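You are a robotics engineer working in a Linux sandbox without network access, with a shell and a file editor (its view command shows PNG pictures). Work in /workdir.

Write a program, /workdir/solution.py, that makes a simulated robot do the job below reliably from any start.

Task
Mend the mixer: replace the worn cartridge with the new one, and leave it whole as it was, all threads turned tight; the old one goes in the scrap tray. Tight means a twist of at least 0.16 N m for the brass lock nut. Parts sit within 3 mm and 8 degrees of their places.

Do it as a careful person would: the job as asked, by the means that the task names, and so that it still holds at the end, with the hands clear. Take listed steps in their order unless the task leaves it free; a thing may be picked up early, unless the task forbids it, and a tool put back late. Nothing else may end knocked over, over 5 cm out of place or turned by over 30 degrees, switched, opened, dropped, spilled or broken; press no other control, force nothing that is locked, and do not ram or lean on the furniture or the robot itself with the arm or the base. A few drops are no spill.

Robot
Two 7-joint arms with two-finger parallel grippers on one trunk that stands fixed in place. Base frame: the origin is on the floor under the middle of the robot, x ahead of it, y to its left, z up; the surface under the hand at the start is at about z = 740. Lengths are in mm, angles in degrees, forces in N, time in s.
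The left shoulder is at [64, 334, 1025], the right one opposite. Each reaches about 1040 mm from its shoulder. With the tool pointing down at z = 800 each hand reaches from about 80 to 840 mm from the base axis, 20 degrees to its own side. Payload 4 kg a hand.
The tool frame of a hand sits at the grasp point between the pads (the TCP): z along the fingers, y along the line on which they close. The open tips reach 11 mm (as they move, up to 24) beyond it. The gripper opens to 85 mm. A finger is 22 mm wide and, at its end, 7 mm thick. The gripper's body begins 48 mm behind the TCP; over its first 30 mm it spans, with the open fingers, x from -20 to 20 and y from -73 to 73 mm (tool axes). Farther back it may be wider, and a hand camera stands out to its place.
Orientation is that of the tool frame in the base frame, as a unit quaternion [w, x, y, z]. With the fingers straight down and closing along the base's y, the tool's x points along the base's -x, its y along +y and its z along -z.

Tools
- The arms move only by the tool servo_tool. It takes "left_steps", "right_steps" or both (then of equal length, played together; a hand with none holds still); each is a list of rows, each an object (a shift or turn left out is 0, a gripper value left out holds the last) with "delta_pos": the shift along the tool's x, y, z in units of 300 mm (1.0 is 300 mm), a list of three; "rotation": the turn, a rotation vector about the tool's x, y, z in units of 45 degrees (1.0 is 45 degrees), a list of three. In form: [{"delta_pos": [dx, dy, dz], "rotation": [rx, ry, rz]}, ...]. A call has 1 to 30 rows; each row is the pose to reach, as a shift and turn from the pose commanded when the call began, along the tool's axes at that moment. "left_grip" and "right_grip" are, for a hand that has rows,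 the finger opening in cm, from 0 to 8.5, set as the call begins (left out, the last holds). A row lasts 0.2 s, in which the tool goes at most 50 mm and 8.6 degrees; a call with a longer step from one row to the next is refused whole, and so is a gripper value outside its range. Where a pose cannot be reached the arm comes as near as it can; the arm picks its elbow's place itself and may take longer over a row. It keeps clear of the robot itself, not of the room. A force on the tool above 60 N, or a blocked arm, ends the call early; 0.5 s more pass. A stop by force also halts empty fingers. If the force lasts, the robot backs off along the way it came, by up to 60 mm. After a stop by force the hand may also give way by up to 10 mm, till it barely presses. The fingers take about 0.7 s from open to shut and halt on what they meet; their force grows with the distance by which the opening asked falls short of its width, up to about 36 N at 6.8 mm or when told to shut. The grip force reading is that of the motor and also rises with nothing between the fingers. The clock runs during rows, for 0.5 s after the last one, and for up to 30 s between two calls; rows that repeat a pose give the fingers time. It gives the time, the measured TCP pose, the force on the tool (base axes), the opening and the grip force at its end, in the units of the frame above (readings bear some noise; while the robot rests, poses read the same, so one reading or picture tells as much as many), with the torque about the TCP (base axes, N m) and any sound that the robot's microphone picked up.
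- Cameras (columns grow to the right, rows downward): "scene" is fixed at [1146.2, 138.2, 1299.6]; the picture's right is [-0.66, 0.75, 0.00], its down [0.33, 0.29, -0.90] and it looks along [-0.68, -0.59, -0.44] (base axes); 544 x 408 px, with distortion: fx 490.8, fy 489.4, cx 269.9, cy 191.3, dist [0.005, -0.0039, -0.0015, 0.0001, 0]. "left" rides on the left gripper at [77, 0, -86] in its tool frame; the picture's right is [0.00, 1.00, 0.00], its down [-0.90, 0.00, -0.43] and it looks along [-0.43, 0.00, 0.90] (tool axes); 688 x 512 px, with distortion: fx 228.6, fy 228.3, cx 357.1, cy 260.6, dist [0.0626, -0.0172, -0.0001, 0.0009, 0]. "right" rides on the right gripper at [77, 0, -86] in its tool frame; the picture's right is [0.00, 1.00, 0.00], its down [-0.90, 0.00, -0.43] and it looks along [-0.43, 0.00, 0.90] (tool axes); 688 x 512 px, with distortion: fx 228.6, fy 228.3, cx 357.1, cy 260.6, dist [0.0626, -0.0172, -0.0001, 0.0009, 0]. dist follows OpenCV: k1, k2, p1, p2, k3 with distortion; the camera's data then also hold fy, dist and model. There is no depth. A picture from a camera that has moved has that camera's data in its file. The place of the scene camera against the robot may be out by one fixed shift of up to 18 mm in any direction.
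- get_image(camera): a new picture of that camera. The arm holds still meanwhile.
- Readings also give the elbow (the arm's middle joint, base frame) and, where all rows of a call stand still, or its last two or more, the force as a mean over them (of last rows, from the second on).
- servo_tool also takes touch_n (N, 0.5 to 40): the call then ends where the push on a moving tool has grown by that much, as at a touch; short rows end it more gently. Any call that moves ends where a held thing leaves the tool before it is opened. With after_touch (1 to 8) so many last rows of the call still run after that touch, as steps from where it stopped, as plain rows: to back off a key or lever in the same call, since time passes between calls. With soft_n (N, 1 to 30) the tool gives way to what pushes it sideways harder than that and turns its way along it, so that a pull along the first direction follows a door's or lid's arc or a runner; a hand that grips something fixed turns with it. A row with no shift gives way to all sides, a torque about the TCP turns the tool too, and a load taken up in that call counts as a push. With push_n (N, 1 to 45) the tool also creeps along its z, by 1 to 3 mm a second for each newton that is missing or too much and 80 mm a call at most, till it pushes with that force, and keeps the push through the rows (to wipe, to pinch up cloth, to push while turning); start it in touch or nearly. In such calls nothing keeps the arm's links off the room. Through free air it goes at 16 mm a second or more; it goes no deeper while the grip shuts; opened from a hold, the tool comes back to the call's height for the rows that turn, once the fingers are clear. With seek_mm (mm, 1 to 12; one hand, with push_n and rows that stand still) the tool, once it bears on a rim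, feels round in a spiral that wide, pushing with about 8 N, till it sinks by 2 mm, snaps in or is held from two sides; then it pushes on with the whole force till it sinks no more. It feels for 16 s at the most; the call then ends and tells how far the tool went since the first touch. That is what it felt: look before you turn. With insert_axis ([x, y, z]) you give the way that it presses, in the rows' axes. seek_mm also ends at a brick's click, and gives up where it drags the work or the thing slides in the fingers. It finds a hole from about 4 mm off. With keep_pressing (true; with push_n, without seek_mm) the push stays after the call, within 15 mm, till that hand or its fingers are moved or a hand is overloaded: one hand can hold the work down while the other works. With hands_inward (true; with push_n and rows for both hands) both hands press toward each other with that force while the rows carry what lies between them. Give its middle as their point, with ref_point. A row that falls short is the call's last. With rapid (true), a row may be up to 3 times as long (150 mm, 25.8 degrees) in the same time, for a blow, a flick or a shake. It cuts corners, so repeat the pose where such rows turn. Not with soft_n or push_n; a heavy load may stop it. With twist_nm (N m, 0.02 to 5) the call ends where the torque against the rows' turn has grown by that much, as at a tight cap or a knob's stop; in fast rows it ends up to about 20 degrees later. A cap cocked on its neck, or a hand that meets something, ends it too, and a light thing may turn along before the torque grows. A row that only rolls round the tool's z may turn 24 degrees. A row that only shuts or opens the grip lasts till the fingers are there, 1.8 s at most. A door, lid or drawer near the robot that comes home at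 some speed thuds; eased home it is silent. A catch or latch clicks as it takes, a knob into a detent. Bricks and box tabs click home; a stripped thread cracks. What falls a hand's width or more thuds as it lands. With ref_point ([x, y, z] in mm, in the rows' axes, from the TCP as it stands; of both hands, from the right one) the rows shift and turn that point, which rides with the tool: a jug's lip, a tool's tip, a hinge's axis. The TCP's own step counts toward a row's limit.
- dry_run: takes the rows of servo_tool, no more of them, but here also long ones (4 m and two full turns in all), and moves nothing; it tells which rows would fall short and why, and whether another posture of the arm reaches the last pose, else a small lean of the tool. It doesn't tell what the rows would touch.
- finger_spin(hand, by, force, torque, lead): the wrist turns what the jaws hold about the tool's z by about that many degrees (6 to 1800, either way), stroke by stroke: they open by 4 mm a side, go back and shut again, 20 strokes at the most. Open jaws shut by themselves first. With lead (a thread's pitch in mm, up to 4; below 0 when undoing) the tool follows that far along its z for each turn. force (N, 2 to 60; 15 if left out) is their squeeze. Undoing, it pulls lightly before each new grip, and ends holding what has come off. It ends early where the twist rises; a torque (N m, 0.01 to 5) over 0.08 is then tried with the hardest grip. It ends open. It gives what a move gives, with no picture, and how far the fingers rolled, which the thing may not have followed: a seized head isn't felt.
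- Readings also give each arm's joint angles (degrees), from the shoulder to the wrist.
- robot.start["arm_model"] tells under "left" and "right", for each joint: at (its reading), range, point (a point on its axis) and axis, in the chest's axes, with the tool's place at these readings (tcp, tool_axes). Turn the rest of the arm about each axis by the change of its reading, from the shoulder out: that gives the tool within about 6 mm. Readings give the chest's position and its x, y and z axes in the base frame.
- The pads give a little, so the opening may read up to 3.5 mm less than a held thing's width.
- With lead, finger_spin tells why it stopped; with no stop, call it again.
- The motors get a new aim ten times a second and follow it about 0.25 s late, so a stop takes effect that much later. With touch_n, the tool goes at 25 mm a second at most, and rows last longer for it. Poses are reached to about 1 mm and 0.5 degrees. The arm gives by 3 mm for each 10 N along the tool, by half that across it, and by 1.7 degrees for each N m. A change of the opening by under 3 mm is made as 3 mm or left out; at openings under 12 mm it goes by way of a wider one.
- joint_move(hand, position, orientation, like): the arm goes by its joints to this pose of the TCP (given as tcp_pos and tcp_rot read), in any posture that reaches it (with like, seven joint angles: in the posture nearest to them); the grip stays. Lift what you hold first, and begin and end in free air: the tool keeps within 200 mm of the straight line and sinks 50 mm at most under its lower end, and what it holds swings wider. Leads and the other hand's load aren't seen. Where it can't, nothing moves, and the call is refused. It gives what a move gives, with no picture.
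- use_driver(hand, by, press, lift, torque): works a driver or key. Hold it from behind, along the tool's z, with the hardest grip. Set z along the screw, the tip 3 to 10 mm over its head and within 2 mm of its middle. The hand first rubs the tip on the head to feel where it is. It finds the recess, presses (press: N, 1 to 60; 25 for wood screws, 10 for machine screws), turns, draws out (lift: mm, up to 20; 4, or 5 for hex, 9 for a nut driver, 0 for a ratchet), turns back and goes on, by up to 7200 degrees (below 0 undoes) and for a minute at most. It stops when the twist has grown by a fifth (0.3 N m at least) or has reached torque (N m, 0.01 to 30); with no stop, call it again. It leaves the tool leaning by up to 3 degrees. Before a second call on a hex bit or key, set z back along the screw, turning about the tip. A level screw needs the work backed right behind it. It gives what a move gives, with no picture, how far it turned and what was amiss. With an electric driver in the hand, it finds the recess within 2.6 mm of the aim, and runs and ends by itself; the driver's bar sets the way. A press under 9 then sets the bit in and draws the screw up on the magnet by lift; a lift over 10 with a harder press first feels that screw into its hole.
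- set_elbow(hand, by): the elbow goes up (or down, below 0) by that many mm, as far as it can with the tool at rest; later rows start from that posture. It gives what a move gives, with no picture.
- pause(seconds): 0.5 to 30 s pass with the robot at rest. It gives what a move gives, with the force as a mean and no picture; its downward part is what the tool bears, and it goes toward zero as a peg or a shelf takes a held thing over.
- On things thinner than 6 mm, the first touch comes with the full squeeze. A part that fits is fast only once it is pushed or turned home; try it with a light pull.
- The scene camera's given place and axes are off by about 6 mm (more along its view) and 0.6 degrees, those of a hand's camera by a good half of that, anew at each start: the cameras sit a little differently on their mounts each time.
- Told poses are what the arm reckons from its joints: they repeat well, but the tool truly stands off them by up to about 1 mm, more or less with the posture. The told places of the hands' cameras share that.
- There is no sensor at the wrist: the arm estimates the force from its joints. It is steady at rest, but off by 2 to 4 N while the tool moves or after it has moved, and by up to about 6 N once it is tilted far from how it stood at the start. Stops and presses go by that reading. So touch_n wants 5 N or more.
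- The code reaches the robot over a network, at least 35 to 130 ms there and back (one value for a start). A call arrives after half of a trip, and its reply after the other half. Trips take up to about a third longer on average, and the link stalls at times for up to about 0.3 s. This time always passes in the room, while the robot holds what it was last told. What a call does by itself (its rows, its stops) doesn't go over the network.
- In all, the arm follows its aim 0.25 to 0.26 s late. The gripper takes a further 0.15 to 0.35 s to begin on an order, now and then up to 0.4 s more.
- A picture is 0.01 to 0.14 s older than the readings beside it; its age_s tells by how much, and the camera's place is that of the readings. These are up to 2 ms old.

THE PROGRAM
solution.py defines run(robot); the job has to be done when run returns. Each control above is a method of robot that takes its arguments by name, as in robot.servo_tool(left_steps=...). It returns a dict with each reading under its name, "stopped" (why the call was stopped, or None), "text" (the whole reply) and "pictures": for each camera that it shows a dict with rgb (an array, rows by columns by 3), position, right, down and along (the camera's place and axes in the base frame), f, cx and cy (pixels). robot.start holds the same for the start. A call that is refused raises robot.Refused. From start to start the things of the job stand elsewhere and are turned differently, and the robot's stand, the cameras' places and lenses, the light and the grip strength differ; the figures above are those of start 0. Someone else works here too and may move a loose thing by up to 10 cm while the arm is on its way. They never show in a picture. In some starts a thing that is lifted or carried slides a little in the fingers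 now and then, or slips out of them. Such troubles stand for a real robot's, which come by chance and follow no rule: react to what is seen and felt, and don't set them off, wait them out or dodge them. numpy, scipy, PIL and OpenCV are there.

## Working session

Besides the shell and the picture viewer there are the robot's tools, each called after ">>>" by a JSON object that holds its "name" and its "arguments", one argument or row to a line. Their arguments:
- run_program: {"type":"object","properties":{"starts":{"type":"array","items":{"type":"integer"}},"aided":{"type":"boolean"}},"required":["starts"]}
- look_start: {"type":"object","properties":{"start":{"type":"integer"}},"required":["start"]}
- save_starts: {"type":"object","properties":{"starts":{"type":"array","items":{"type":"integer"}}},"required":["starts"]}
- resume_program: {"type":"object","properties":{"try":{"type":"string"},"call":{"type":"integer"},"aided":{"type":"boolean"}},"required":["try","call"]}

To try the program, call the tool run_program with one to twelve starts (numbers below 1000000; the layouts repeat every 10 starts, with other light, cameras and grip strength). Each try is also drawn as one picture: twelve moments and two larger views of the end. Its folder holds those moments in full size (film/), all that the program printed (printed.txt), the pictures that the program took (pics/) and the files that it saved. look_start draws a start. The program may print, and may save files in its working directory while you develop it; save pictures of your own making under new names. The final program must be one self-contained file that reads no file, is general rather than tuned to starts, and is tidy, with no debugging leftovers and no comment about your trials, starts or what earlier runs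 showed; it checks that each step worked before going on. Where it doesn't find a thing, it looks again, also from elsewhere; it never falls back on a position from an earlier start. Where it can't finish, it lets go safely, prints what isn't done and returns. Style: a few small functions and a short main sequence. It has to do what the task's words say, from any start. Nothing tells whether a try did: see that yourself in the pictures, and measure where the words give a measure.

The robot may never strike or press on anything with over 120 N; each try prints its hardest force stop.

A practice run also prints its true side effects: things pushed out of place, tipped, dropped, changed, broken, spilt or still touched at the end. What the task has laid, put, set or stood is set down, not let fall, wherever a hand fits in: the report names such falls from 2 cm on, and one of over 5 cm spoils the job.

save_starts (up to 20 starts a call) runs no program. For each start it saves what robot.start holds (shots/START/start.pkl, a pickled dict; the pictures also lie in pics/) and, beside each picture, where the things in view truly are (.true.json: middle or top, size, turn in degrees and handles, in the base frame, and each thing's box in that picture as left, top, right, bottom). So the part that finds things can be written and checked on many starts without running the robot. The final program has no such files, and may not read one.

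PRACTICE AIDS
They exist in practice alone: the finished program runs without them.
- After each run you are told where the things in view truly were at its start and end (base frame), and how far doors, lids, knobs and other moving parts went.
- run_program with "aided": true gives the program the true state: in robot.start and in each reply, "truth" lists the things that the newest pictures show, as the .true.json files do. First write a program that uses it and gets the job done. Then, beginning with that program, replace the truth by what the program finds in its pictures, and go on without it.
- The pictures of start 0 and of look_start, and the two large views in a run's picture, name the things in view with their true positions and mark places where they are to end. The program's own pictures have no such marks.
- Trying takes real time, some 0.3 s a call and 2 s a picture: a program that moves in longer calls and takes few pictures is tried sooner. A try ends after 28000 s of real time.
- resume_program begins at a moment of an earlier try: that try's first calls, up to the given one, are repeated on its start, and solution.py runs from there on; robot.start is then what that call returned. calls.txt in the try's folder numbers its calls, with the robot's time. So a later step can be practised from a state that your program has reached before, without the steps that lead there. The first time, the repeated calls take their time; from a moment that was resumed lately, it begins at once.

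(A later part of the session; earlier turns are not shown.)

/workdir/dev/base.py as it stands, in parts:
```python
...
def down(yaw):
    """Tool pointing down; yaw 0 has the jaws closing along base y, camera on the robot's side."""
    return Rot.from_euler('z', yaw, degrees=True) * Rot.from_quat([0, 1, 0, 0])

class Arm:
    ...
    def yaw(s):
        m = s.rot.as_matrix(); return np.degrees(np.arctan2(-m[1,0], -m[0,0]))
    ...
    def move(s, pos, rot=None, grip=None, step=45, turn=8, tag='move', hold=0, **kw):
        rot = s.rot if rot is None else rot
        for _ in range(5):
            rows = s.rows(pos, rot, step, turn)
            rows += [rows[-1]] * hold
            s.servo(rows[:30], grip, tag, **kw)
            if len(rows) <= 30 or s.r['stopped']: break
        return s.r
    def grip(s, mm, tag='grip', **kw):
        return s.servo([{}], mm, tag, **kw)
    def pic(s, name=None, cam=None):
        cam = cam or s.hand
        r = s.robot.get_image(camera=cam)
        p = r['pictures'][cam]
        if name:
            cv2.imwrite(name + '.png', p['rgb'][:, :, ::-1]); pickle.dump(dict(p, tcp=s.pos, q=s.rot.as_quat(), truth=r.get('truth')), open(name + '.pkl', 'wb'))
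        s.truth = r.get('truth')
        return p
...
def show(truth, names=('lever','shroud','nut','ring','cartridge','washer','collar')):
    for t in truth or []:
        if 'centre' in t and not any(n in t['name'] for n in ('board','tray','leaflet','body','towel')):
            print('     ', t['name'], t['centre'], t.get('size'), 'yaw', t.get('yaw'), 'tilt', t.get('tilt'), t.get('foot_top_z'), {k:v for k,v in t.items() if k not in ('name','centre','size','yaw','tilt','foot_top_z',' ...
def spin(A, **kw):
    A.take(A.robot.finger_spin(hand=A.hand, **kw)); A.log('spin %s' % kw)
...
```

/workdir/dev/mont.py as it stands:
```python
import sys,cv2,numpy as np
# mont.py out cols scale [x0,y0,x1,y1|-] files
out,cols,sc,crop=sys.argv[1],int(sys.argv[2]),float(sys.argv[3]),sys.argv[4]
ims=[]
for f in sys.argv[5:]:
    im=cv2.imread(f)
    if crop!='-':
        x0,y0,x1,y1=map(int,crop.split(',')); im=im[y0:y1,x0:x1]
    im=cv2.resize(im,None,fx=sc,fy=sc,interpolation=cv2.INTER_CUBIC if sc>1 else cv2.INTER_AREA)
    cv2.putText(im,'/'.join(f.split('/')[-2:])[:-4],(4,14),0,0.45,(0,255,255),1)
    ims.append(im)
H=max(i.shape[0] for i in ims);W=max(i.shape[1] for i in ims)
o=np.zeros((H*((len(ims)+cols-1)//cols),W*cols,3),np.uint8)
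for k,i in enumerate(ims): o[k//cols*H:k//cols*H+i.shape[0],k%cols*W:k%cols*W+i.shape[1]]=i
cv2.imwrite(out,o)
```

>>> {"name": "resume_program", "arguments": {
  "try": "006_start3",
  "call": 65,
  "aided": true
}}

```text
start 3: the program ran to its end; ended at 332 s after 48 calls; force stops 0; side effects: mixer worn is still touched; picture: runs/008_start3/film.png
truly, at the start (base frame, mm): new cartridge middle [576.0, -145.0, 796.0], turned 130.0 degrees; tap lever middle [571.0, 68.0, 913.0], turned -90.0 degrees; chrome shroud middle [571.0, 30.0, 877.0], turned -90.0 degrees; scrap tray top [546.0, -270.0, 755.0], turned 90.0 degrees; mixer tap body middle [571.0, 67.0, 809.0], turned -90.0 degrees; blue work board middle [526.0, 60.0, 745.0], turned -90.0 degrees; scrap tray middle [546.0, -270.0, 763.0], turned -90.0 degrees
truly, at the end (base frame, mm): new cartridge middle [576.0, -145.0, 796.0], turned 130.0 degrees; thrust ring middle [441.0, 21.0, 755.0], turned -90.0 degrees; tap lever middle [450.0, 338.0, 763.0], turned -89.0 degrees; brass lock nut middle [451.0, 110.0, 772.0], turned 89.0 degrees; chrome shroud middle [451.0, 199.0, 775.0], turned -90.0 degrees; worn cartridge middle [570.0, 30.0, 969.0], turned -90.0 degrees; scrap tray top [546.0, -270.0, 755.0], turned 90.0 degrees; mixer tap body middle [571.0, 67.0, 809.0], turned -90.0 degrees; blue work board middle [526.0, 60.0, 745.0], turned -90.0 degrees; mixer leaflet middle [862.0, 66.0, 873.0], turned -75.0 degrees; scrap tray middle [546.0, -270.0, 763.0], turned -90.0 degrees
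aw 90.0 F [-0.8  0.9  0.4] T [-0.16, -0.15, -0.11] open 60.1 gf 0.0 j7 51.4 stop  []
      new cartridge [576.0, -145.0, 796.0] [35.0, 35.0, 91.0] yaw 130.0 tilt 0 [751.0, 842.0] {}
      thrust ring [441.0, 21.0, 755.0] [35.0, 35.0, 9.0] yaw -90.0 tilt 0 [751.0, 760.0] {}
      tap lever [450.0, 338.0, 763.0] [119.0, 42.0, 25.0] yaw -89.0 tilt 0 [751.0, 776.0] {}
      brass lock nut [451.0, 110.0, 772.0] [48.0, 48.0, 42.0] yaw 89.0 tilt 0 [751.0, 793.0] {}
      chrome shroud [451.0, 199.0, 775.0] [53.0, 53.0, 48.0] yaw -90.0 tilt 0 [751.0, 799.0] {}
      worn cartridge [571.0, 30.0, 872.0] [35.0, 35.0, 91.0] yaw -90.0 tilt 0 [827.0, 918.0] {}
[318.9] move left pos [571.5  29.7 893.5] yaw 90.1 F [-1.6  0.7  0.8] T [-0.06, -0.21, -0.28] open 60.1 gf 0.2 j7 50.4 stop  []
[320.9] grip left pos [571.5  29.6 893.7] yaw 90.1 F [-1.2  0.6  0.7] T [-0.06, -0.13, -0.28] open 34.7 gf 31.9 j7 50.4 stop  []
[322.1] move left pos [570.4  30.3 896.6] yaw 90.1 F [-0.9  0.2  0.4] T [0.0, -0.16, -0.23] open 34.7 gf 31.4 j7 50.4 stop  []
[323.3] move left pos [571.7  30.3 900.1] yaw 90.2 F [ 0.4 -0.7 -1.2] T [0.12, 0.08, -0.17] open 34.7 gf 32.2 j7 51.1 stop  []
[324.4] move left pos [570.4  29.1 902.9] yaw 89.6 F [ 0.8  2.  -1.1] T [-0.25, 0.08, -0.2] open 34.7 gf 31.7 j7 50.9 stop  []
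[325.6] move left pos [571.2  30.1 906. ] yaw 90.1 F [-0.2  1.7  0.2] T [-0.38, 0.09, -0.05] open 34.7 gf 31.1 j7 50.7 stop  []
[327.0] move left pos [571.   30.3 912.3] yaw 90.1 F [0.2 0.2 0. ] T [-0.11, 0.18, -0.06] open 34.7 gf 31.8 j7 50.8 stop  []
[328.3] move left pos [570.9  30.2 920.3] yaw 90.1 F [ 0.1  0.9 -1.5] T [-0.25, 0.06, -0.16] open 34.7 gf 31.7 j7 50.9 stop  []
[330.3] move left pos [571.5  30.  940.4] yaw 90.1 F [-1.1  0.2 -0.1] T [0.0, -0.16, -0.19] open 34.7 gf 32.0 j7 51.2 stop  []
[331.4] move left pos [570.3  29.8 990.6] yaw 89.6 F [-0.8  0.1 -1.1] T [-0.1, -0.14, -0.17] open 34.7 gf 31.9 j7 52.7 stop  []
      new cartridge [576.0, -145.0, 796.0] [35.0, 35.0, 91.0] yaw 130.0 tilt 0 [751.0, 842.0] {}
      thrust ring [441.0, 21.0, 755.0] [35.0, 35.0, 9.0] yaw -90.0 tilt 0 [751.0, 760.0] {}
      tap lever [450.0, 338.0, 763.0] [119.0, 42.0, 25.0] yaw -89.0 tilt 0 [751.0, 776.0] {}
      brass lock nut [451.0, 110.0, 772.0] [48.0, 48.0, 42.0] yaw 89.0 tilt 0 [751.0, 793.0] {}
      chrome shroud [451.0, 199.0, 775.0] [53.0, 53.0, 48.0] yaw -90.0 tilt 0 [751.0, 799.0] {}
      worn cartridge [570.0, 30.0, 969.0] [35.0, 35.0, 91.0] yaw -90.0 tilt 0 [924.0, 1015.0] {}
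```

```bash
cd /workdir; d=runs/008_start3; grep  "^\[" $d/printed.txt | head -24 | cut -c1-150; python3 dev/mont.py pics/m.png 4 1.5 200,130,520,450 $d/{nut_down,nut_left,e0,e1,e2,e3,e4,ring_down,ring_left,f0,f2,f3}.png; python3 dev/mont.py pics/m2.png 2 3.5 220,0,400,260 $d/{e1s,f3s}.png
```

```text
[283.4] move left pos [571.   29.8 986.7] yaw -50.3 F [-0.6  0.1 -1.2] T [0.09, -0.18, -0.11] open 47.7 gf 32.2 j7 -147.6 stop  []
[289.7] move left pos [571.   30.1 983.8] yaw 90.4 F [-0.4  0.5 -1. ] T [-0.06, -0.11, -0.06] open 47.7 gf 31.5 j7 52.5 stop  []
[291.2] move left pos [450.4 110.7 984.2] yaw 90.4 F [ 0.6 -0.3 -2.5] T [0.06, 0.04, -0.2] open 47.7 gf 32.0 j7 52.7 stop  []
[293.1] move left pos [450.4 109.6 812.2] yaw 90.3 F [-1.6  0.3 -2.2] T [-0.13, -0.11, -0.18] open 47.7 gf 31.8 j7 46.9 stop  []
[294.8] move left pos [450.2 110.2 800.8] yaw 90.3 F [ 0.6  0.4 -0.5] T [-0.04, 0.1, 0.09] open 47.7 gf 31.4 j7 46.5 stop stopped in row 6 (left hand)
[295.9] grip left pos [450.3 110.1 801.1] yaw 90.3 F [0.6 0.5 0.7] T [-0.01, 0.11, 0.09] open 70.1 gf 0.0 j7 46.5 stop  []
[297.0] move left pos [449.9 110.2 870.1] yaw 90.3 F [-1.2 -0.6 -0.6] T [0.14, -0.11, -0.06] open 70.1 gf 0.0 j7 48.8 stop  []
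[298.3] move left pos [450.  109.3 979.6] yaw 90.4 F [-0.3  0.  -0.3] T [-0.06, 0.06, -0.02] open 70.1 gf 0.0 j7 52.0 stop  []
[299.6] move left pos [570.4  29.5 949.4] yaw 89.8 F [-1.1 -0.1 -0.1] T [0.02, 0.01, -0.12] open 60.1 gf 0.1 j7 52.0 stop  []
[300.5] move left pos [571.4  10.5 925.5] yaw 89.8 F [-0.9  0.1  0.8] T [0.06, -0.13, -0.04] open 60.1 gf 0.1 j7 50.0 stop  []
[301.8] move left pos [570.9  29.7 907.8] yaw 90.0 F [0.5 0.4 0.7] T [-0.05, 0.15, -0.34] open 60.1 gf 0.1 j7 51.4 stop  []
[303.6] grip left pos [570.9  29.7 907.8] yaw 90.0 F [0.5 0.4 0.7] T [-0.05, 0.14, -0.31] open 34.7 gf 32.4 j7 51.4 stop  []
[305.9] move left pos [570.5  29.8 970.5] yaw 89.8 F [-0.7  1.   0.2] T [-0.08, 0.0, -0.09] open 34.7 gf 31.5 j7 52.2 stop  []
[307.3] move left pos [440.3  19.4 970.3] yaw 90.0 F [-0.3  1.7 -0.1] T [-0.16, -0.16, -0.1] open 34.7 gf 31.6 j7 41.7 stop  []
[309.4] move left pos [439.8  19.8 787.2] yaw 90.0 F [-0.9  0.6 -0.4] T [-0.01, -0.06, -0.1] open 34.7 gf 31.8 j7 36.4 stop  []
[310.9] move left pos [440.5  20.2 775.8] yaw 90.0 F [0.7 1.2 1.8] T [-0.22, 0.22, 0.09] open 34.7 gf 32.3 j7 36.2 stop stopped in row 5 (left hand): 
[312.0] grip left pos [440.5  20.2 775.8] yaw 90.0 F [0.7 1.2 1. ] T [-0.22, 0.23, 0.09] open 54.9 gf 0.1 j7 36.2 stop  []
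[313.1] move left pos [439.8  19.8 847. ] yaw 90.1 F [-0.1  1.4  1.3] T [-0.29, -0.11, -0.03] open 54.9 gf 0.0 j7 38.1 stop  []
[314.4] move left pos [440.3  20.1 979.1] yaw 90.1 F [ 0.2  0.3 -0.2] T [-0.35, 0.11, 0.01] open 54.9 gf 0.0 j7 41.6 stop  []
[316.3] move left pos [570.7  30.  950. ] yaw 90.0 F [-0.8  0.9  0.4] T [-0.16, -0.15, -0.11] open 60.1 gf 0.0 j7 51.4 stop  []
[318.9] move left pos [571.5  29.7 893.5] yaw 90.1 F [-1.6  0.7  0.8] T [-0.06, -0.21, -0.28] open 60.1 gf 0.2 j7 50.4 stop  []
[320.9] grip left pos [571.5  29.6 893.7] yaw 90.1 F [-1.2  0.6  0.7] T [-0.06, -0.13, -0.28] open 34.7 gf 31.9 j7 50.4 stop  []
[322.1] move left pos [570.4  30.3 896.6] yaw 90.1 F [-0.9  0.2  0.4] T [0.0, -0.16, -0.23] open 34.7 gf 31.4 j7 50.4 stop  []
[323.3] move left pos [571.7  30.3 900.1] yaw 90.2 F [ 0.4 -0.7 -1.2] T [0.12, 0.08, -0.17] open 34.7 gf 32.2 j7 51.1 stop  []
```

View /workdir/pics/m.png

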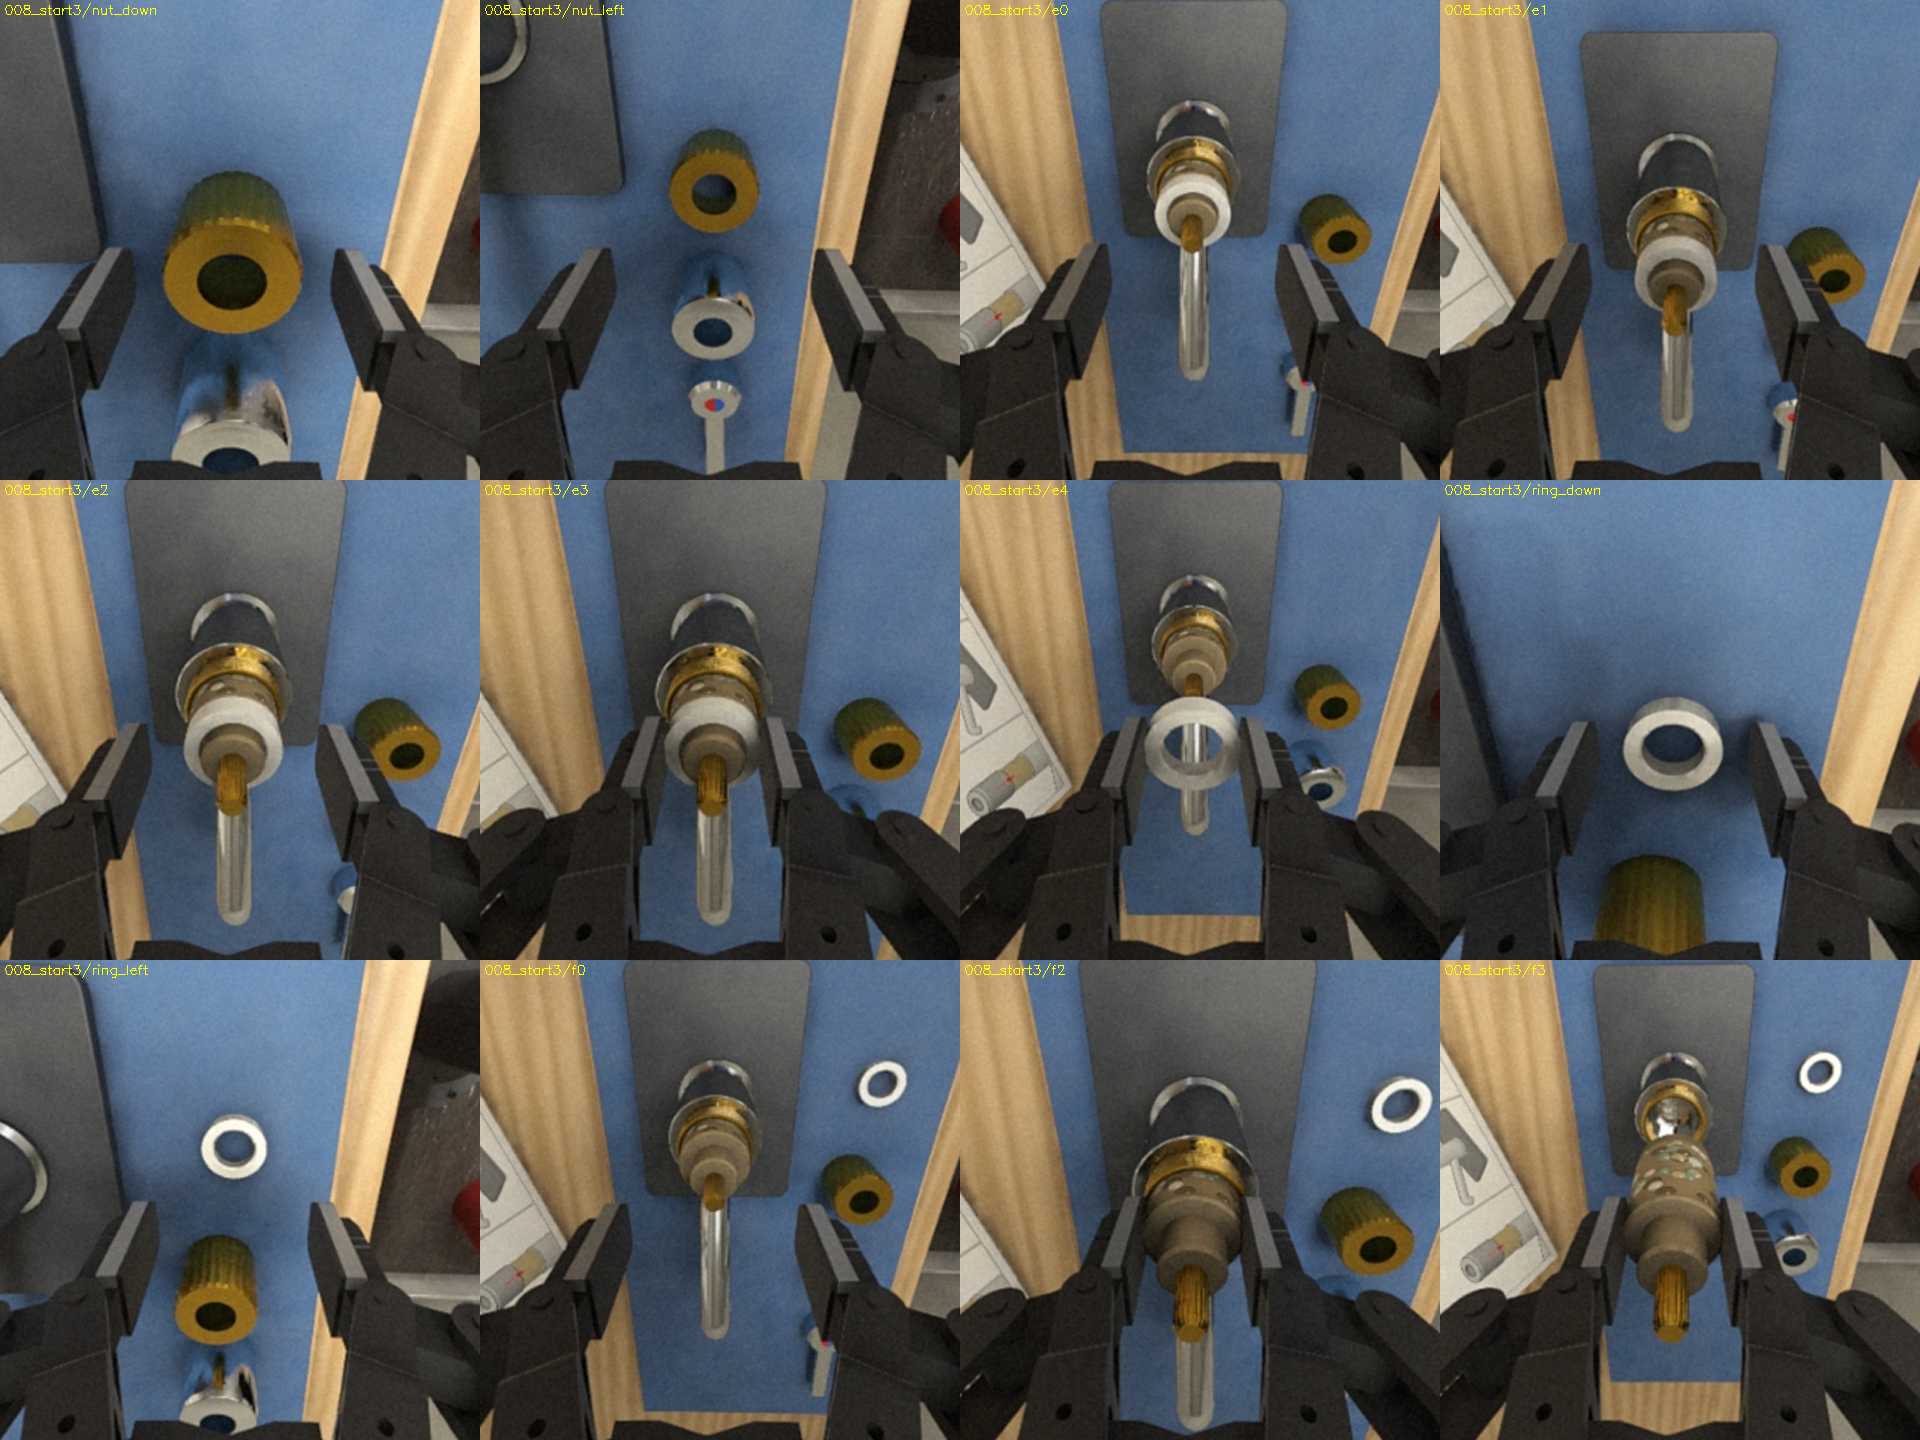

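View /workdir/pics/m2.png

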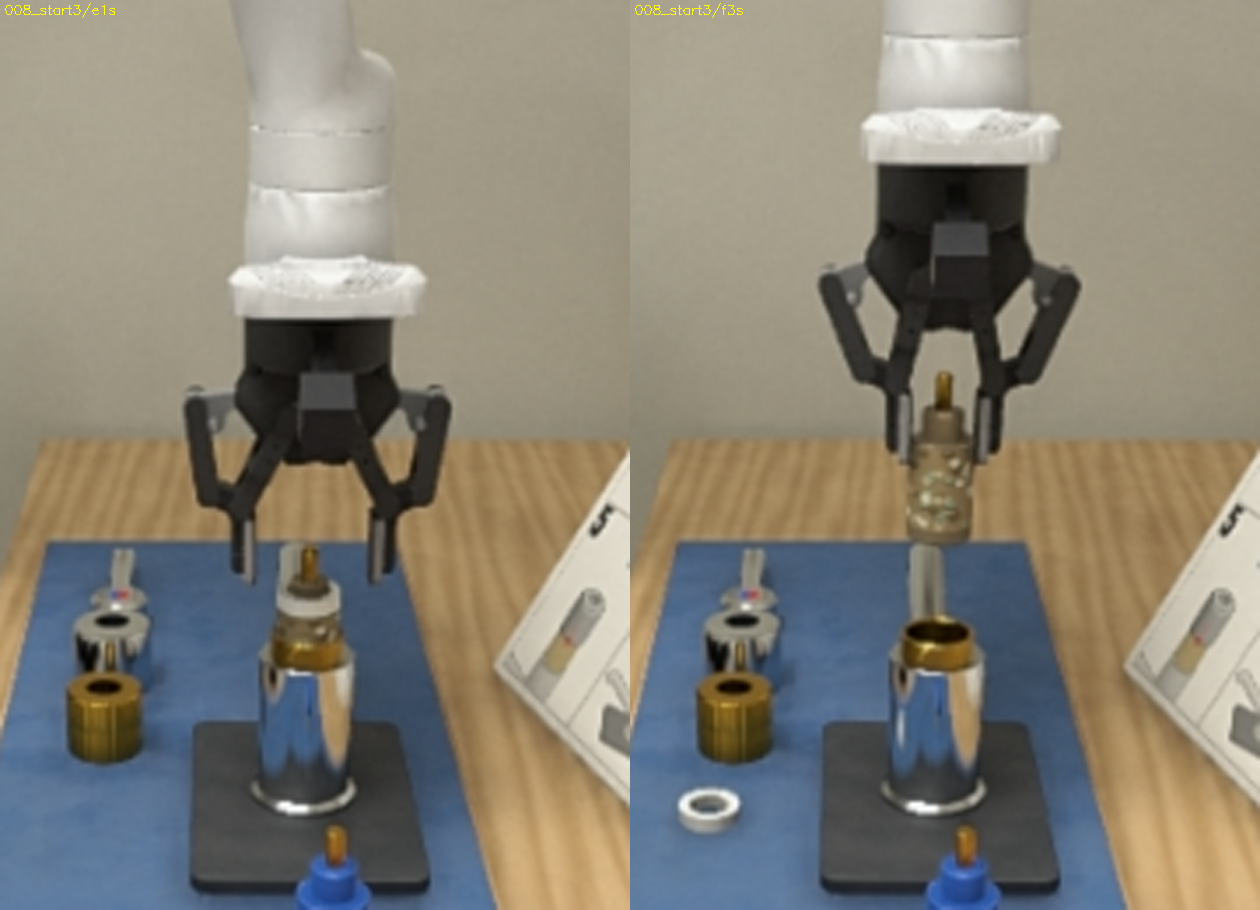

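```bash
cd /workdir; tail -1 runs/008_start3/calls.txt; cat > dev/e6.py <<'EOF'
def pick(L, p, z, grip, name):
    L.move([p[0], p[1], 980], down(90), grip=grip)
    L.move([p[0], p[1], z + 50], down(90)); L.pic(name + '_over')
    L.move([p[0], p[1], z], down(90), step=15, hold=1)
    L.grip(0)
    L.move([p[0], p[1], 990], down(90), step=30); L.pic(name + '_held')
def run(robot):
    L = Arm(robot, 'left')
    tap = np.array([571, 30, 0.]); new = np.array([576, -145, 0.])
    L.move([540, -120, 950], down(90))
    L.move([530, -250, 880], down(45)); 
    L.move([530, -250, 832], down(45))
    L.move([530, -250, 810], down(45), step=4, touch_n=6)
    L.grip(55)
    L.move([530, -250, 900], down(45)); L.pic('tray'); show(L.truth)
    L.move([540, -100, 950], down(90), grip=85)
    L.move(tap + [0, 77, 930], down(90)); L.pic('bore0')
    L.move(tap + [0, 70, 930], down(90)); L.pic('bore1')
    L.move(tap + [0, 0, 930], down(90)); L.pic('bore2')
    L.move(tap + [0, 0, 950], down(90));
    L.move(new + [0, 0, 930], down(90), grip=55)
    L.move(new + [0, 0, 870], down(90)); L.pic('new_over')
    L.move(new + [0, 0, 818], down(90), step=15, hold=1)
    L.grip(0)
    L.move(new + [0, 0, 950], down(90), step=30)
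    L.move(tap + [0, 0, 955], down(90)); L.pic('new_held'); show(L.truth)
    L.move(tap + [0, 0, 942], down(90), hold=2)
    L.move(tap + [0, 0, 885], down(90), step=4, touch_n=10); L.pic('new_in'); show(L.truth)
    L.grip(55)
    L.move(tap + [0, 0, 950], down(90)); L.pic('new_left'); show(L.truth)
    pick(L, [441, 21], 776, 55, 'ring')
    L.move(tap + [0, 0, 960], down(90))
    L.move(tap + [0, 0, 925], down(90), step=15, hold=1)
    L.move(tap + [0, 0, 900], down(90), step=4, touch_n=6); L.pic('ring_in'); show(L.truth)
    L.grip(55)
    L.move(tap + [0, 0, 950], down(90)); L.pic('ring_left'); show(L.truth)
    pick(L, [451, 110], 793, 68, 'nut')
    L.move(tap + [0, 0, 975], down(90)); L.pic('nut_above')
    L.move(tap + [0, 0, 945], down(90), step=15, hold=1)
    L.move(tap + [0, 0, 895], down(90), step=4, touch_n=6); L.pic('nut_in'); show(L.truth)
EOF
cat dev/base.py dev/e6.py > solution.py
```

```text
113 331.6 s get_image
```

>>> {"name": "resume_program", "arguments": {
  "try": "008_start3",
  "call": 113,
  "aided": true
}}

```text
start 3: the program ran to its end; ended at 397 s after 55 calls; force stops 0; side effects: mixer nut is still touched; picture: runs/009_start3/film.png
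truly, at the start (base frame, mm): new cartridge middle [576.0, -145.0, 796.0], turned 130.0 degrees; tap lever middle [571.0, 68.0, 913.0], turned -90.0 degrees; chrome shroud middle [571.0, 30.0, 877.0], turned -90.0 degrees; scrap tray top [546.0, -270.0, 755.0], turned 90.0 degrees; mixer tap body middle [571.0, 67.0, 809.0], turned -90.0 degrees; blue work board middle [526.0, 60.0, 745.0], turned -90.0 degrees; scrap tray middle [546.0, -270.0, 763.0], turned -90.0 degrees
truly, at the end (base frame, mm): new cartridge middle [571.0, 30.0, 872.0], turned 130.0 degrees; thrust ring middle [571.0, 30.0, 887.0], turned -90.0 degrees; tap lever middle [450.0, 338.0, 763.0], turned -89.0 degrees; brass lock nut middle [571.0, 30.0, 883.0], turned 89.0 degrees; chrome shroud middle [451.0, 199.0, 775.0], turned -90.0 degrees; worn cartridge middle [531.0, -284.0, 777.0], turned -169.0 degrees; scrap tray top [546.0, -270.0, 755.0], turned 90.0 degrees; mixer tap body middle [571.0, 67.0, 809.0], turned -90.0 degrees; blue work board middle [526.0, 60.0, 745.0], turned -90.0 degrees; mixer leaflet middle [862.0, 66.0, 873.0], turned -75.0 degrees; scrap tray middle [546.0, -270.0, 763.0], turned -90.0 degrees
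805.0] {}
[381.5] grip left pos [571.2  29.8 908.5] yaw 89.7 F [ 0.6 -1.2  1. ] T [0.22, 0.21, 0.16] open 54.9 gf 0.0 j7 37.4 stop  []
[382.2] move left pos [571.1  30.1 949.7] yaw 90.2 F [-0.6 -0.3  0. ] T [0.01, -0.07, 0.14] open 54.9 gf 0.0 j7 39.1 stop  []
      new cartridge [571.0, 30.0, 872.0] [35.0, 35.0, 91.0] yaw 130.0 tilt 0 [827.0, 918.0] {}
      thrust ring [571.0, 30.0, 887.0] [35.0, 35.0, 9.0] yaw -90.0 tilt 0 [883.0, 892.0] {}
      tap lever [450.0, 338.0, 763.0] [119.0, 42.0, 25.0] yaw -89.0 tilt 0 [751.0, 776.0] {}
      brass lock nut [451.0, 110.0, 772.0] [48.0, 48.0, 42.0] yaw 89.0 tilt 0 [751.0, 793.0] {}
      chrome shroud [451.0, 199.0, 775.0] [53.0, 53.0, 48.0] yaw -90.0 tilt 0 [751.0, 799.0] {}
      worn cartridge [531.0, -284.0, 777.0] [35.0, 35.0, 91.0] yaw -169.0 tilt 84 [749.0, 805.0] {}
[383.9] move left pos [450.4 110.2 979.3] yaw 90.1 F [-1.8 -1.  -0.1] T [0.33, -0.32, -0.07] open 67.9 gf 0.1 j7 34.9 stop  []
[385.2] move left pos [451.7 109.5 843. ] yaw 89.7 F [-0.6  0.   0.6] T [0.18, 0.07, -0.14] open 67.9 gf 0.1 j7 26.9 stop  []
[386.9] move left pos [450.1 109.7 793.6] yaw 90.0 F [0.2 1.1 0.4] T [-0.08, 0.15, 0.07] open 67.9 gf 0.1 j7 22.5 stop  []
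[388.7] grip left pos [450.4 109.7 793.7] yaw 90.0 F [0.  0.8 1.2] T [0.08, 0.05, 0.05] open 47.7 gf 31.6 j7 22.5 stop  []
[390.7] move left pos [451.5 110.3 990.2] yaw 90.0 F [-0.3 -0.6 -2. ] T [0.08, 0.0, -0.15] open 47.7 gf 31.4 j7 36.0 stop  []
[392.3] move left pos [571.8  29.5 975. ] yaw 90.0 F [ 1.1 -0.4 -1.5] T [0.05, 0.27, -0.19] open 47.7 gf 31.6 j7 39.9 stop  []
[393.8] move left pos [570.7  30.4 944.8] yaw 90.0 F [-0.9  0.4 -1.2] T [-0.01, -0.09, -0.01] open 47.7 gf 31.9 j7 38.7 stop  []
[397.0] move left pos [571.   30.2 905. ] yaw 90.0 F [0.  0.9 1.3] T [-0.05, 0.12, -0.05] open 47.7 gf 31.4 j7 37.4 stop stopped in row 13 (left hand): the force on the tool changed by as much as was asked; the  []
      new cartridge [571.0, 30.0, 872.0] [35.0, 35.0, 91.0] yaw 130.0 tilt 0 [827.0, 918.0] {}
      thrust ring [571.0, 30.0, 887.0] [35.0, 35.0, 9.0] yaw -90.0 tilt 0 [883.0, 892.0] {}
      tap lever [450.0, 338.0, 763.0] [119.0, 42.0, 25.0] yaw -89.0 tilt 0 [751.0, 776.0] {}
      brass lock nut [571.0, 30.0, 883.0] [48.0, 48.0, 42.0] yaw 89.0 tilt 0 [862.0, 904.0] {}
      chrome shroud [451.0, 199.0, 775.0] [53.0, 53.0, 48.0] yaw -90.0 tilt 0 [751.0, 799.0] {}
      worn cartridge [531.0, -284.0, 777.0] [35.0, 35.0, 91.0] yaw -169.0 tilt 84 [749.0, 805.0] {}
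```

```bash
cd /workdir; d=runs/009_start3; cat $d/printed.txt | grep -v "lever\|shroud\|lock nut"| head -48 | cut -c1-150; python3 dev/mont.py pics/m.png 4 1.5 200,70,520,450 $d/{tray,bore0,bore1,bore2,new_over,new_held,new_in,new_left}.png; tail -1 $d/calls.txt
```

```text
[333.0] move left pos [ 541.5 -119.9  949.9] yaw 90.2 F [-0.1  1.1 -0.7] T [-0.3, 0.03, 0.04] open 34.7 gf 31.4 j7 41.7 stop  []
[334.7] move left pos [ 531.9 -205.7  903.4] yaw 59.7 F [-0.5  0.1 -0.3] T [0.05, 0.1, 0.01] open 34.7 gf 32.6 j7 71.1 stop  ['left hand out of reach,
[336.1] move left pos [ 529.8 -214.9  884.6] yaw 56.3 F [ 0.1  0.2 -0.2] T [0.04, 0.14, -0.07] open 34.7 gf 32.0 j7 74.1 stop  ['left hand out of reac
[339.0] move left pos [ 528.7 -225.3  859.3] yaw 52.8 F [ 1.5 -0.1 -0.4] T [0.06, 0.42, -0.16] open 34.7 gf 31.6 j7 77.3 stop  ['left hand out of reac
[340.3] grip left pos [ 528.7 -224.8  859.6] yaw 52.7 F [0.8 1.  0.5] T [-0.21, 0.24, -0.01] open 54.9 gf 0.1 j7 77.5 stop  []
[341.2] move left pos [ 527.8 -225.7  861.7] yaw 52.2 F [-0.2  1.7 -0.7] T [-0.35, -0.01, -0.04] open 54.9 gf 0.0 j7 77.9 stop  ['left hand out of rea
      new cartridge [576.0, -145.0, 796.0] [35.0, 35.0, 91.0] yaw 130.0 tilt 0 [751.0, 842.0] {}
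      thrust ring [441.0, 21.0, 755.0] [35.0, 35.0, 9.0] yaw -90.0 tilt 0 [751.0, 760.0] {}
      worn cartridge [531.0, -284.0, 777.0] [35.0, 35.0, 91.0] yaw -169.0 tilt 84 [749.0, 805.0] {}
[343.1] move left pos [ 540.1 -100.2  949.6] yaw 89.7 F [-0.2  0.  -0.1] T [-0.03, 0.28, -0.14] open 85.2 gf 0.0 j7 47.3 stop  []
[344.7] move left pos [570.4 107.8 930.8] yaw 90.2 F [-0.6  0.2  1.4] T [0.03, -0.21, 0.03] open 85.2 gf 0.1 j7 64.8 stop  []
[345.6] move left pos [571.8  99.9 929.4] yaw 90.2 F [-0.2  0.9  1. ] T [-0.2, -0.01, 0.02] open 85.2 gf 0.0 j7 63.9 stop  []
[346.6] move left pos [570.4  29.7 930.4] yaw 89.8 F [-1.4  1.3  0.6] T [-0.06, 0.16, -0.18] open 85.2 gf 0.1 j7 57.8 stop  []
[347.4] move left pos [570.9  30.4 950.2] yaw 89.8 F [-0.3  0.5 -0.2] T [0.17, 0.15, -0.23] open 85.2 gf 0.1 j7 58.3 stop  []
[349.4] move left pos [ 576.5 -145.   929.9] yaw 89.9 F [-0.9  0.2  1.4] T [-0.14, -0.06, -0.02] open 55.2 gf 0.2 j7 47.4 stop  []
[350.5] move left pos [ 575.9 -145.2  869.8] yaw 90.4 F [-0.7  1.2  0.1] T [-0.06, -0.04, -0.05] open 55.2 gf 0.0 j7 46.4 stop  []
[352.2] move left pos [ 575.8 -145.4  818.4] yaw 89.8 F [-1.4  1.   1.3] T [-0.13, -0.23, -0.24] open 55.2 gf 0.0 j7 46.5 stop  []
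[353.5] grip left pos [ 575.8 -145.3  818.3] yaw 89.8 F [-1.   0.9  1.3] T [-0.05, -0.22, -0.22] open 34.7 gf 31.4 j7 46.5 stop  []
[357.0] move left pos [ 575.4 -142.9  949.1] yaw 90.0 F [ 0.1  0.5 -0.2] T [-0.02, 0.1, -0.11] open 34.7 gf 32.4 j7 46.1 stop  []
[359.5] move left pos [572.1  27.6 956.4] yaw 90.0 F [ 0.3  0.2 -0.8] T [0.12, 0.02, 0.12] open 34.7 gf 31.7 j7 39.6 stop  []
      new cartridge [572.0, 28.0, 935.0] [35.0, 35.0, 91.0] yaw 130.0 tilt 0 [889.0, 980.0] {}
      thrust ring [441.0, 21.0, 755.0] [35.0, 35.0, 9.0] yaw -90.0 tilt 0 [751.0, 760.0] {}
      worn cartridge [531.0, -284.0, 777.0] [35.0, 35.0, 91.0] yaw -169.0 tilt 84 [749.0, 805.0] {}
[361.5] move left pos [571.   30.8 942.1] yaw 90.0 F [-0.6 -0.1  1.5] T [0.07, -0.08, -0.01] open 34.7 gf 31.9 j7 38.9 stop  []
[365.3] move left pos [571.   29.8 894.5] yaw 90.0 F [-1.4 -1.   1.7] T [0.2, -0.04, 0.08] open 34.7 gf 31.8 j7 36.6 stop stopped in row 15 (left hand
      new cartridge [571.0, 30.0, 872.0] [35.0, 35.0, 91.0] yaw 130.0 tilt 0 [827.0, 918.0] {}
      thrust ring [441.0, 21.0, 755.0] [35.0, 35.0, 9.0] yaw -90.0 tilt 0 [751.0, 760.0] {}
      worn cartridge [531.0, -284.0, 777.0] [35.0, 35.0, 91.0] yaw -169.0 tilt 84 [749.0, 805.0] {}
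[366.8] grip left pos [571.   29.8 894.5] yaw 90.0 F [-1.2 -1.1  1. ] T [0.2, -0.04, 0.07] open 55.5 gf 0.0 j7 36.6 stop  []
[367.7] move left pos [571.5  30.6 949.5] yaw 90.0 F [-1.2  0.7  0.7] T [-0.04, -0.17, -0.01] open 55.5 gf 0.1 j7 39.0 stop  []
      new cartridge [571.0, 30.0, 872.0] [35.0, 35.0, 91.0] yaw 130.0 tilt 0 [827.0, 918.0] {}
      thrust ring [441.0, 21.0, 755.0] [35.0, 35.0, 9.0] yaw -90.0 tilt 0 [751.0, 760.0] {}
      worn cartridge [531.0, -284.0, 777.0] [35.0, 35.0, 91.0] yaw -169.0 tilt 84 [749.0, 805.0] {}
[369.1] move left pos [440.7  20.6 980.6] yaw 90.1 F [-0.2 -0.2  0.3] T [0.29, 0.13, -0.1] open 55.5 gf 0.0 j7 26.3 stop  []
[370.5] move left pos [440.6  20.6 825.4] yaw 90.2 F [0.  0.  0.2] T [-0.16, 0.15, 0.1] open 55.5 gf 0.1 j7 18.2 stop  []
[372.1] move left pos [440.6  21.7 776.9] yaw 89.7 F [-1.8 -0.3  0.4] T [-0.06, -0.15, -0.17] open 55.5 gf 0.0 j7 15.7 stop  []
[373.3] grip left pos [440.5  21.7 776.8] yaw 89.7 F [-1.7 -0.2  0.3] T [-0.09, -0.18, -0.17] open 34.7 gf 31.6 j7 15.7 stop  []
[375.6] move left pos [441.8  20.8 990.5] yaw 90.2 F [ 0.1  0.3 -0.6] T [-0.06, 0.02, -0.13] open 34.7 gf 31.5 j7 27.1 stop  []
[376.9] move left pos [570.5  28.9 958.4] yaw 90.1 F [-0.6 -0.4 -0.2] T [0.07, -0.04, -0.07] open 34.7 gf 31.6 j7 39.4 stop  []
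[378.2] move left pos [571.   31.4 925.1] yaw 90.2 F [ 1.8  0.  -0.3] T [0.08, 0.41, 0.07] open 34.7 gf 31.9 j7 38.1 stop  []
[380.2] move left pos [571.2  29.7 908.5] yaw 89.7 F [ 0.5 -0.9  1.7] T [0.22, 0.23, 0.17] open 34.7 gf 32.0 j7 37.4 stop stopped in row 7 (left hand)
      new cartridge [571.0, 30.0, 872.0] [35.0, 35.0, 91.0] yaw 130.0 tilt 0 [827.0, 918.0] {}
      thrust ring [571.0, 30.0, 888.0] [35.0, 35.0, 9.0] yaw -90.0 tilt 0 [883.0, 892.0] {}
      worn cartridge [531.0, -284.0, 777.0] [35.0, 35.0, 91.0] yaw -169.0 tilt 84 [749.0, 805.0] {}
[381.5] grip left pos [571.2  29.8 908.5] yaw 89.7 F [ 0.6 -1.2  1. ] T [0.22, 0.21, 0.16] open 54.9 gf 0.0 j7 37.4 stop  []
[382.2] move left pos [571.1  30.1 949.7] yaw 90.2 F [-0.6 -0.3  0. ] T [0.01, -0.07, 0.14] open 54.9 gf 0.0 j7 39.1 stop  []
      new cartridge [571.0, 30.0, 872.0] [35.0, 35.0, 91.0] yaw 130.0 tilt 0 [827.0, 918.0] {}
      thrust ring [571.0, 30.0, 887.0] [35.0, 35.0, 9.0] yaw -90.0 tilt 0 [883.0, 892.0] {}
168 397.0 s get_image
```

View /workdir/pics/m.png

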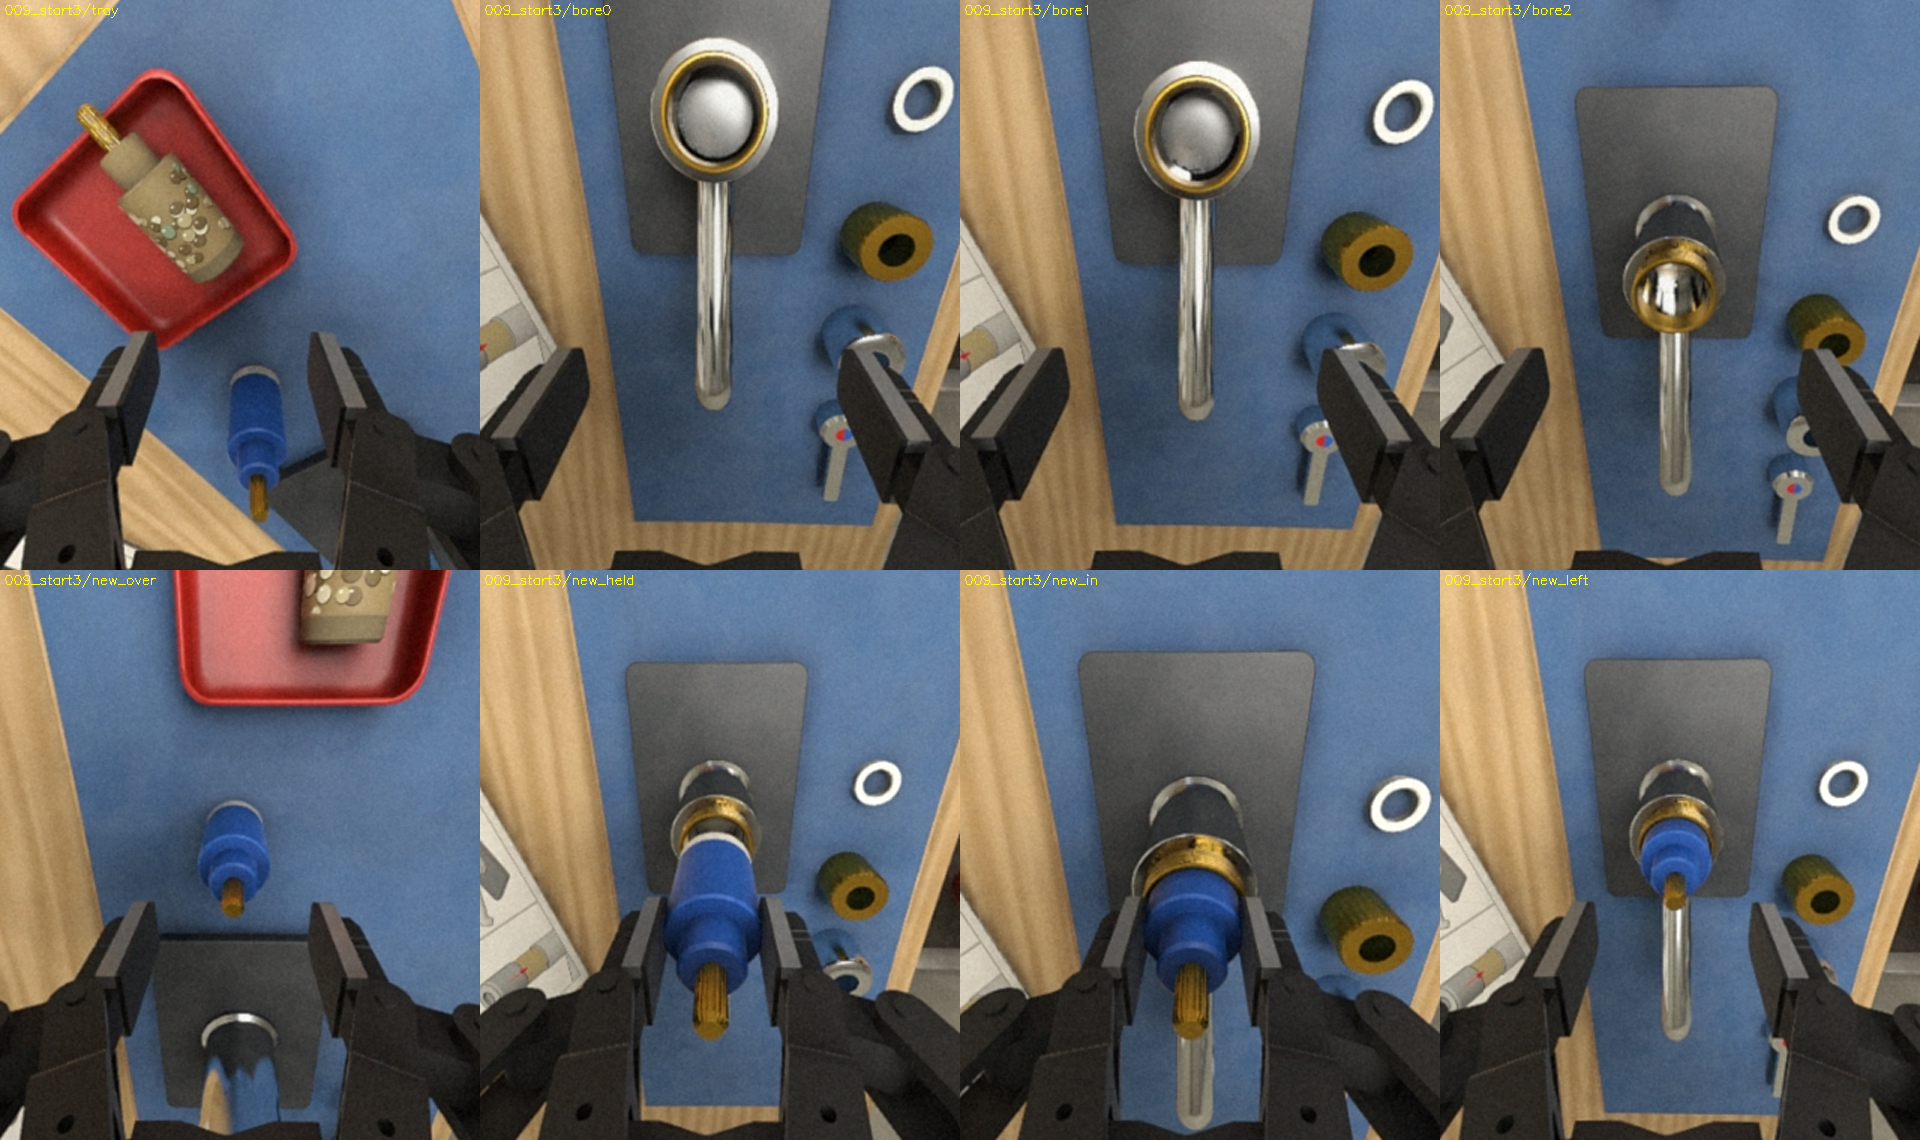

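```bash
cd /workdir; cat >> dev/base.py <<'EOF'
def pick(L, p, z, grip, name):
    L.move([p[0], p[1], 980], down(90), grip=grip)
    L.move([p[0], p[1], z + 50], down(90)); L.pic(name + '_over')
    L.move([p[0], p[1], z], down(90), step=15, hold=1)
    L.grip(0)
    L.move([p[0], p[1], 990], down(90), step=30); L.pic(name + '_held')
def only(L, n): show([t for t in L.truth if n in t['name']])
EOF
cat > dev/e7.py <<'EOF'
def run(robot):
    L = Arm(robot, 'left')
    tap = np.array([571, 30, 0.]); new = np.array([576, -145, 0.])
    for k in range(3):
        spin(L, by=1800, lead=2, force=20, torque=0.3); L.pic(); only(L, 'nut'); print(L.r['text'][-400:])
        if L.r['stopped']: break
EOF
cat dev/base.py dev/e7.py > solution.py
```

```text
(no output)
```

>>> {"name": "resume_program", "arguments": {
  "try": "009_start3",
  "call": 168,
  "aided": true
}}

```text
start 3: the program ran to its end; ended at 530 s after 4 calls; force stops 0; side effects: none; picture: runs/010_start3/film.png
truly, at the start (base frame, mm): new cartridge middle [576.0, -145.0, 796.0], turned 130.0 degrees; tap lever middle [571.0, 68.0, 913.0], turned -90.0 degrees; chrome shroud middle [571.0, 30.0, 877.0], turned -90.0 degrees; scrap tray top [546.0, -270.0, 755.0], turned 90.0 degrees; mixer tap body middle [571.0, 67.0, 809.0], turned -90.0 degrees; blue work board middle [526.0, 60.0, 745.0], turned -90.0 degrees; scrap tray middle [546.0, -270.0, 763.0], turned -90.0 degrees
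truly, at the end (base frame, mm): new cartridge middle [571.0, 30.0, 872.0], turned 130.0 degrees; tap lever middle [450.0, 338.0, 763.0], turned -89.0 degrees; brass lock nut middle [571.0, 30.0, 875.0], turned 88.0 degrees; chrome shroud middle [451.0, 199.0, 775.0], turned -90.0 degrees; worn cartridge middle [531.0, -284.0, 777.0], turned -170.0 degrees; scrap tray top [546.0, -270.0, 755.0], turned 90.0 degrees; mixer tap body middle [571.0, 67.0, 809.0], turned -90.0 degrees; blue work board middle [526.0, 60.0, 745.0], turned -90.0 degrees; mixer leaflet middle [862.0, 66.0, 873.0], turned -75.0 degrees; scrap tray middle [546.0, -270.0, 763.0], turned -90.0 degrees
[461.2] spin {'by': 1800, 'lead': 2, 'force': 20, 'torque': 0.3} left pos [571.2  30.  901.2] yaw -40.2 F [-1.9  0.8  0.4] T [-0.05, -0.31, -0.22] open 71.3 gf 0.0 j7 166.5 stop  ['fingers rolled: 850.0', 'strokes: 6']
      brass lock nut [571.0, 30.0, 879.0] [48.0, 48.0, 42.0] yaw -41.0 tilt 0 [858.0, 900.0] {}
0.0, 1.0, 0.0]
right_wrist_force: [-0.7, 0.4, 2.1]
right_mean force: [-0.52, 0.49, 2.2]
right_torque: [-0.28, -0.03, 0.38]
right_opening: 85.2
right_grip_force: 0.1
right_joint angles: [-69.7, 15.3, -73.8, 90.2, 14.7, 85.5, 175.3]
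right_elbow: [87.0, -432.0, 1432.1]
chest position: [-0.0, -0.0, 1025.0]
chest axes: [[1.0, 0.0, 0.0], [0.0, 1.0, 0.0], [0.0, 0.0, 1.0]]
fingers rolled: 850.0
strokes: 6
[529.7] spin {'by': 1800, 'lead': 2, 'force': 20, 'torque': 0.3} left pos [571.3  30.1 899.1] yaw 137.7 F [-1.  -0.4  0.3] T [-0.09, -0.04, -0.14] open 71.3 gf 0.0 j7 8.3 stop the twist at the wrist rose to the torque asked for ['fingers rolled: 569.0', 'strokes: 6', 'stopped: the twist at the wrist rose to the torque asked for']
      brass lock nut [571.0, 30.0, 875.0] [48.0, 48.0, 42.0] yaw 88.0 tilt 0 [854.0, 896.0] {}
 force: [-0.87, 0.76, 1.6]
right_torque: [-0.08, -0.05, 0.21]
right_opening: 85.2
right_grip_force: 0.1
right_joint angles: [-69.7, 15.3, -73.8, 90.2, 14.7, 85.5, 175.3]
right_elbow: [87.0, -432.0, 1432.1]
chest position: [-0.0, -0.0, 1025.0]
chest axes: [[1.0, 0.0, 0.0], [0.0, 1.0, 0.0], [0.0, 0.0, 1.0]]
fingers rolled: 569.0
strokes: 6
stopped: the twist at the wrist rose to the torque asked for
```

```bash
cd /workdir; cat > dev/e8.py <<'EOF'
def run(robot):
    L = Arm(robot, 'left')
    L.grip(0)
    y0 = L.yaw(); p = L.pos.copy()
    for a in list(range(2, 14, 2)) + [20, 30, 20, 12] + list(range(8, -40, -3)):
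        L.move(p, down(y0 + a), hold=2, tag='a=%d' % a); L.pic(); only(L, 'nut')
EOF
cat dev/base.py dev/e8.py > solution.py
```

```text
(no output)
```

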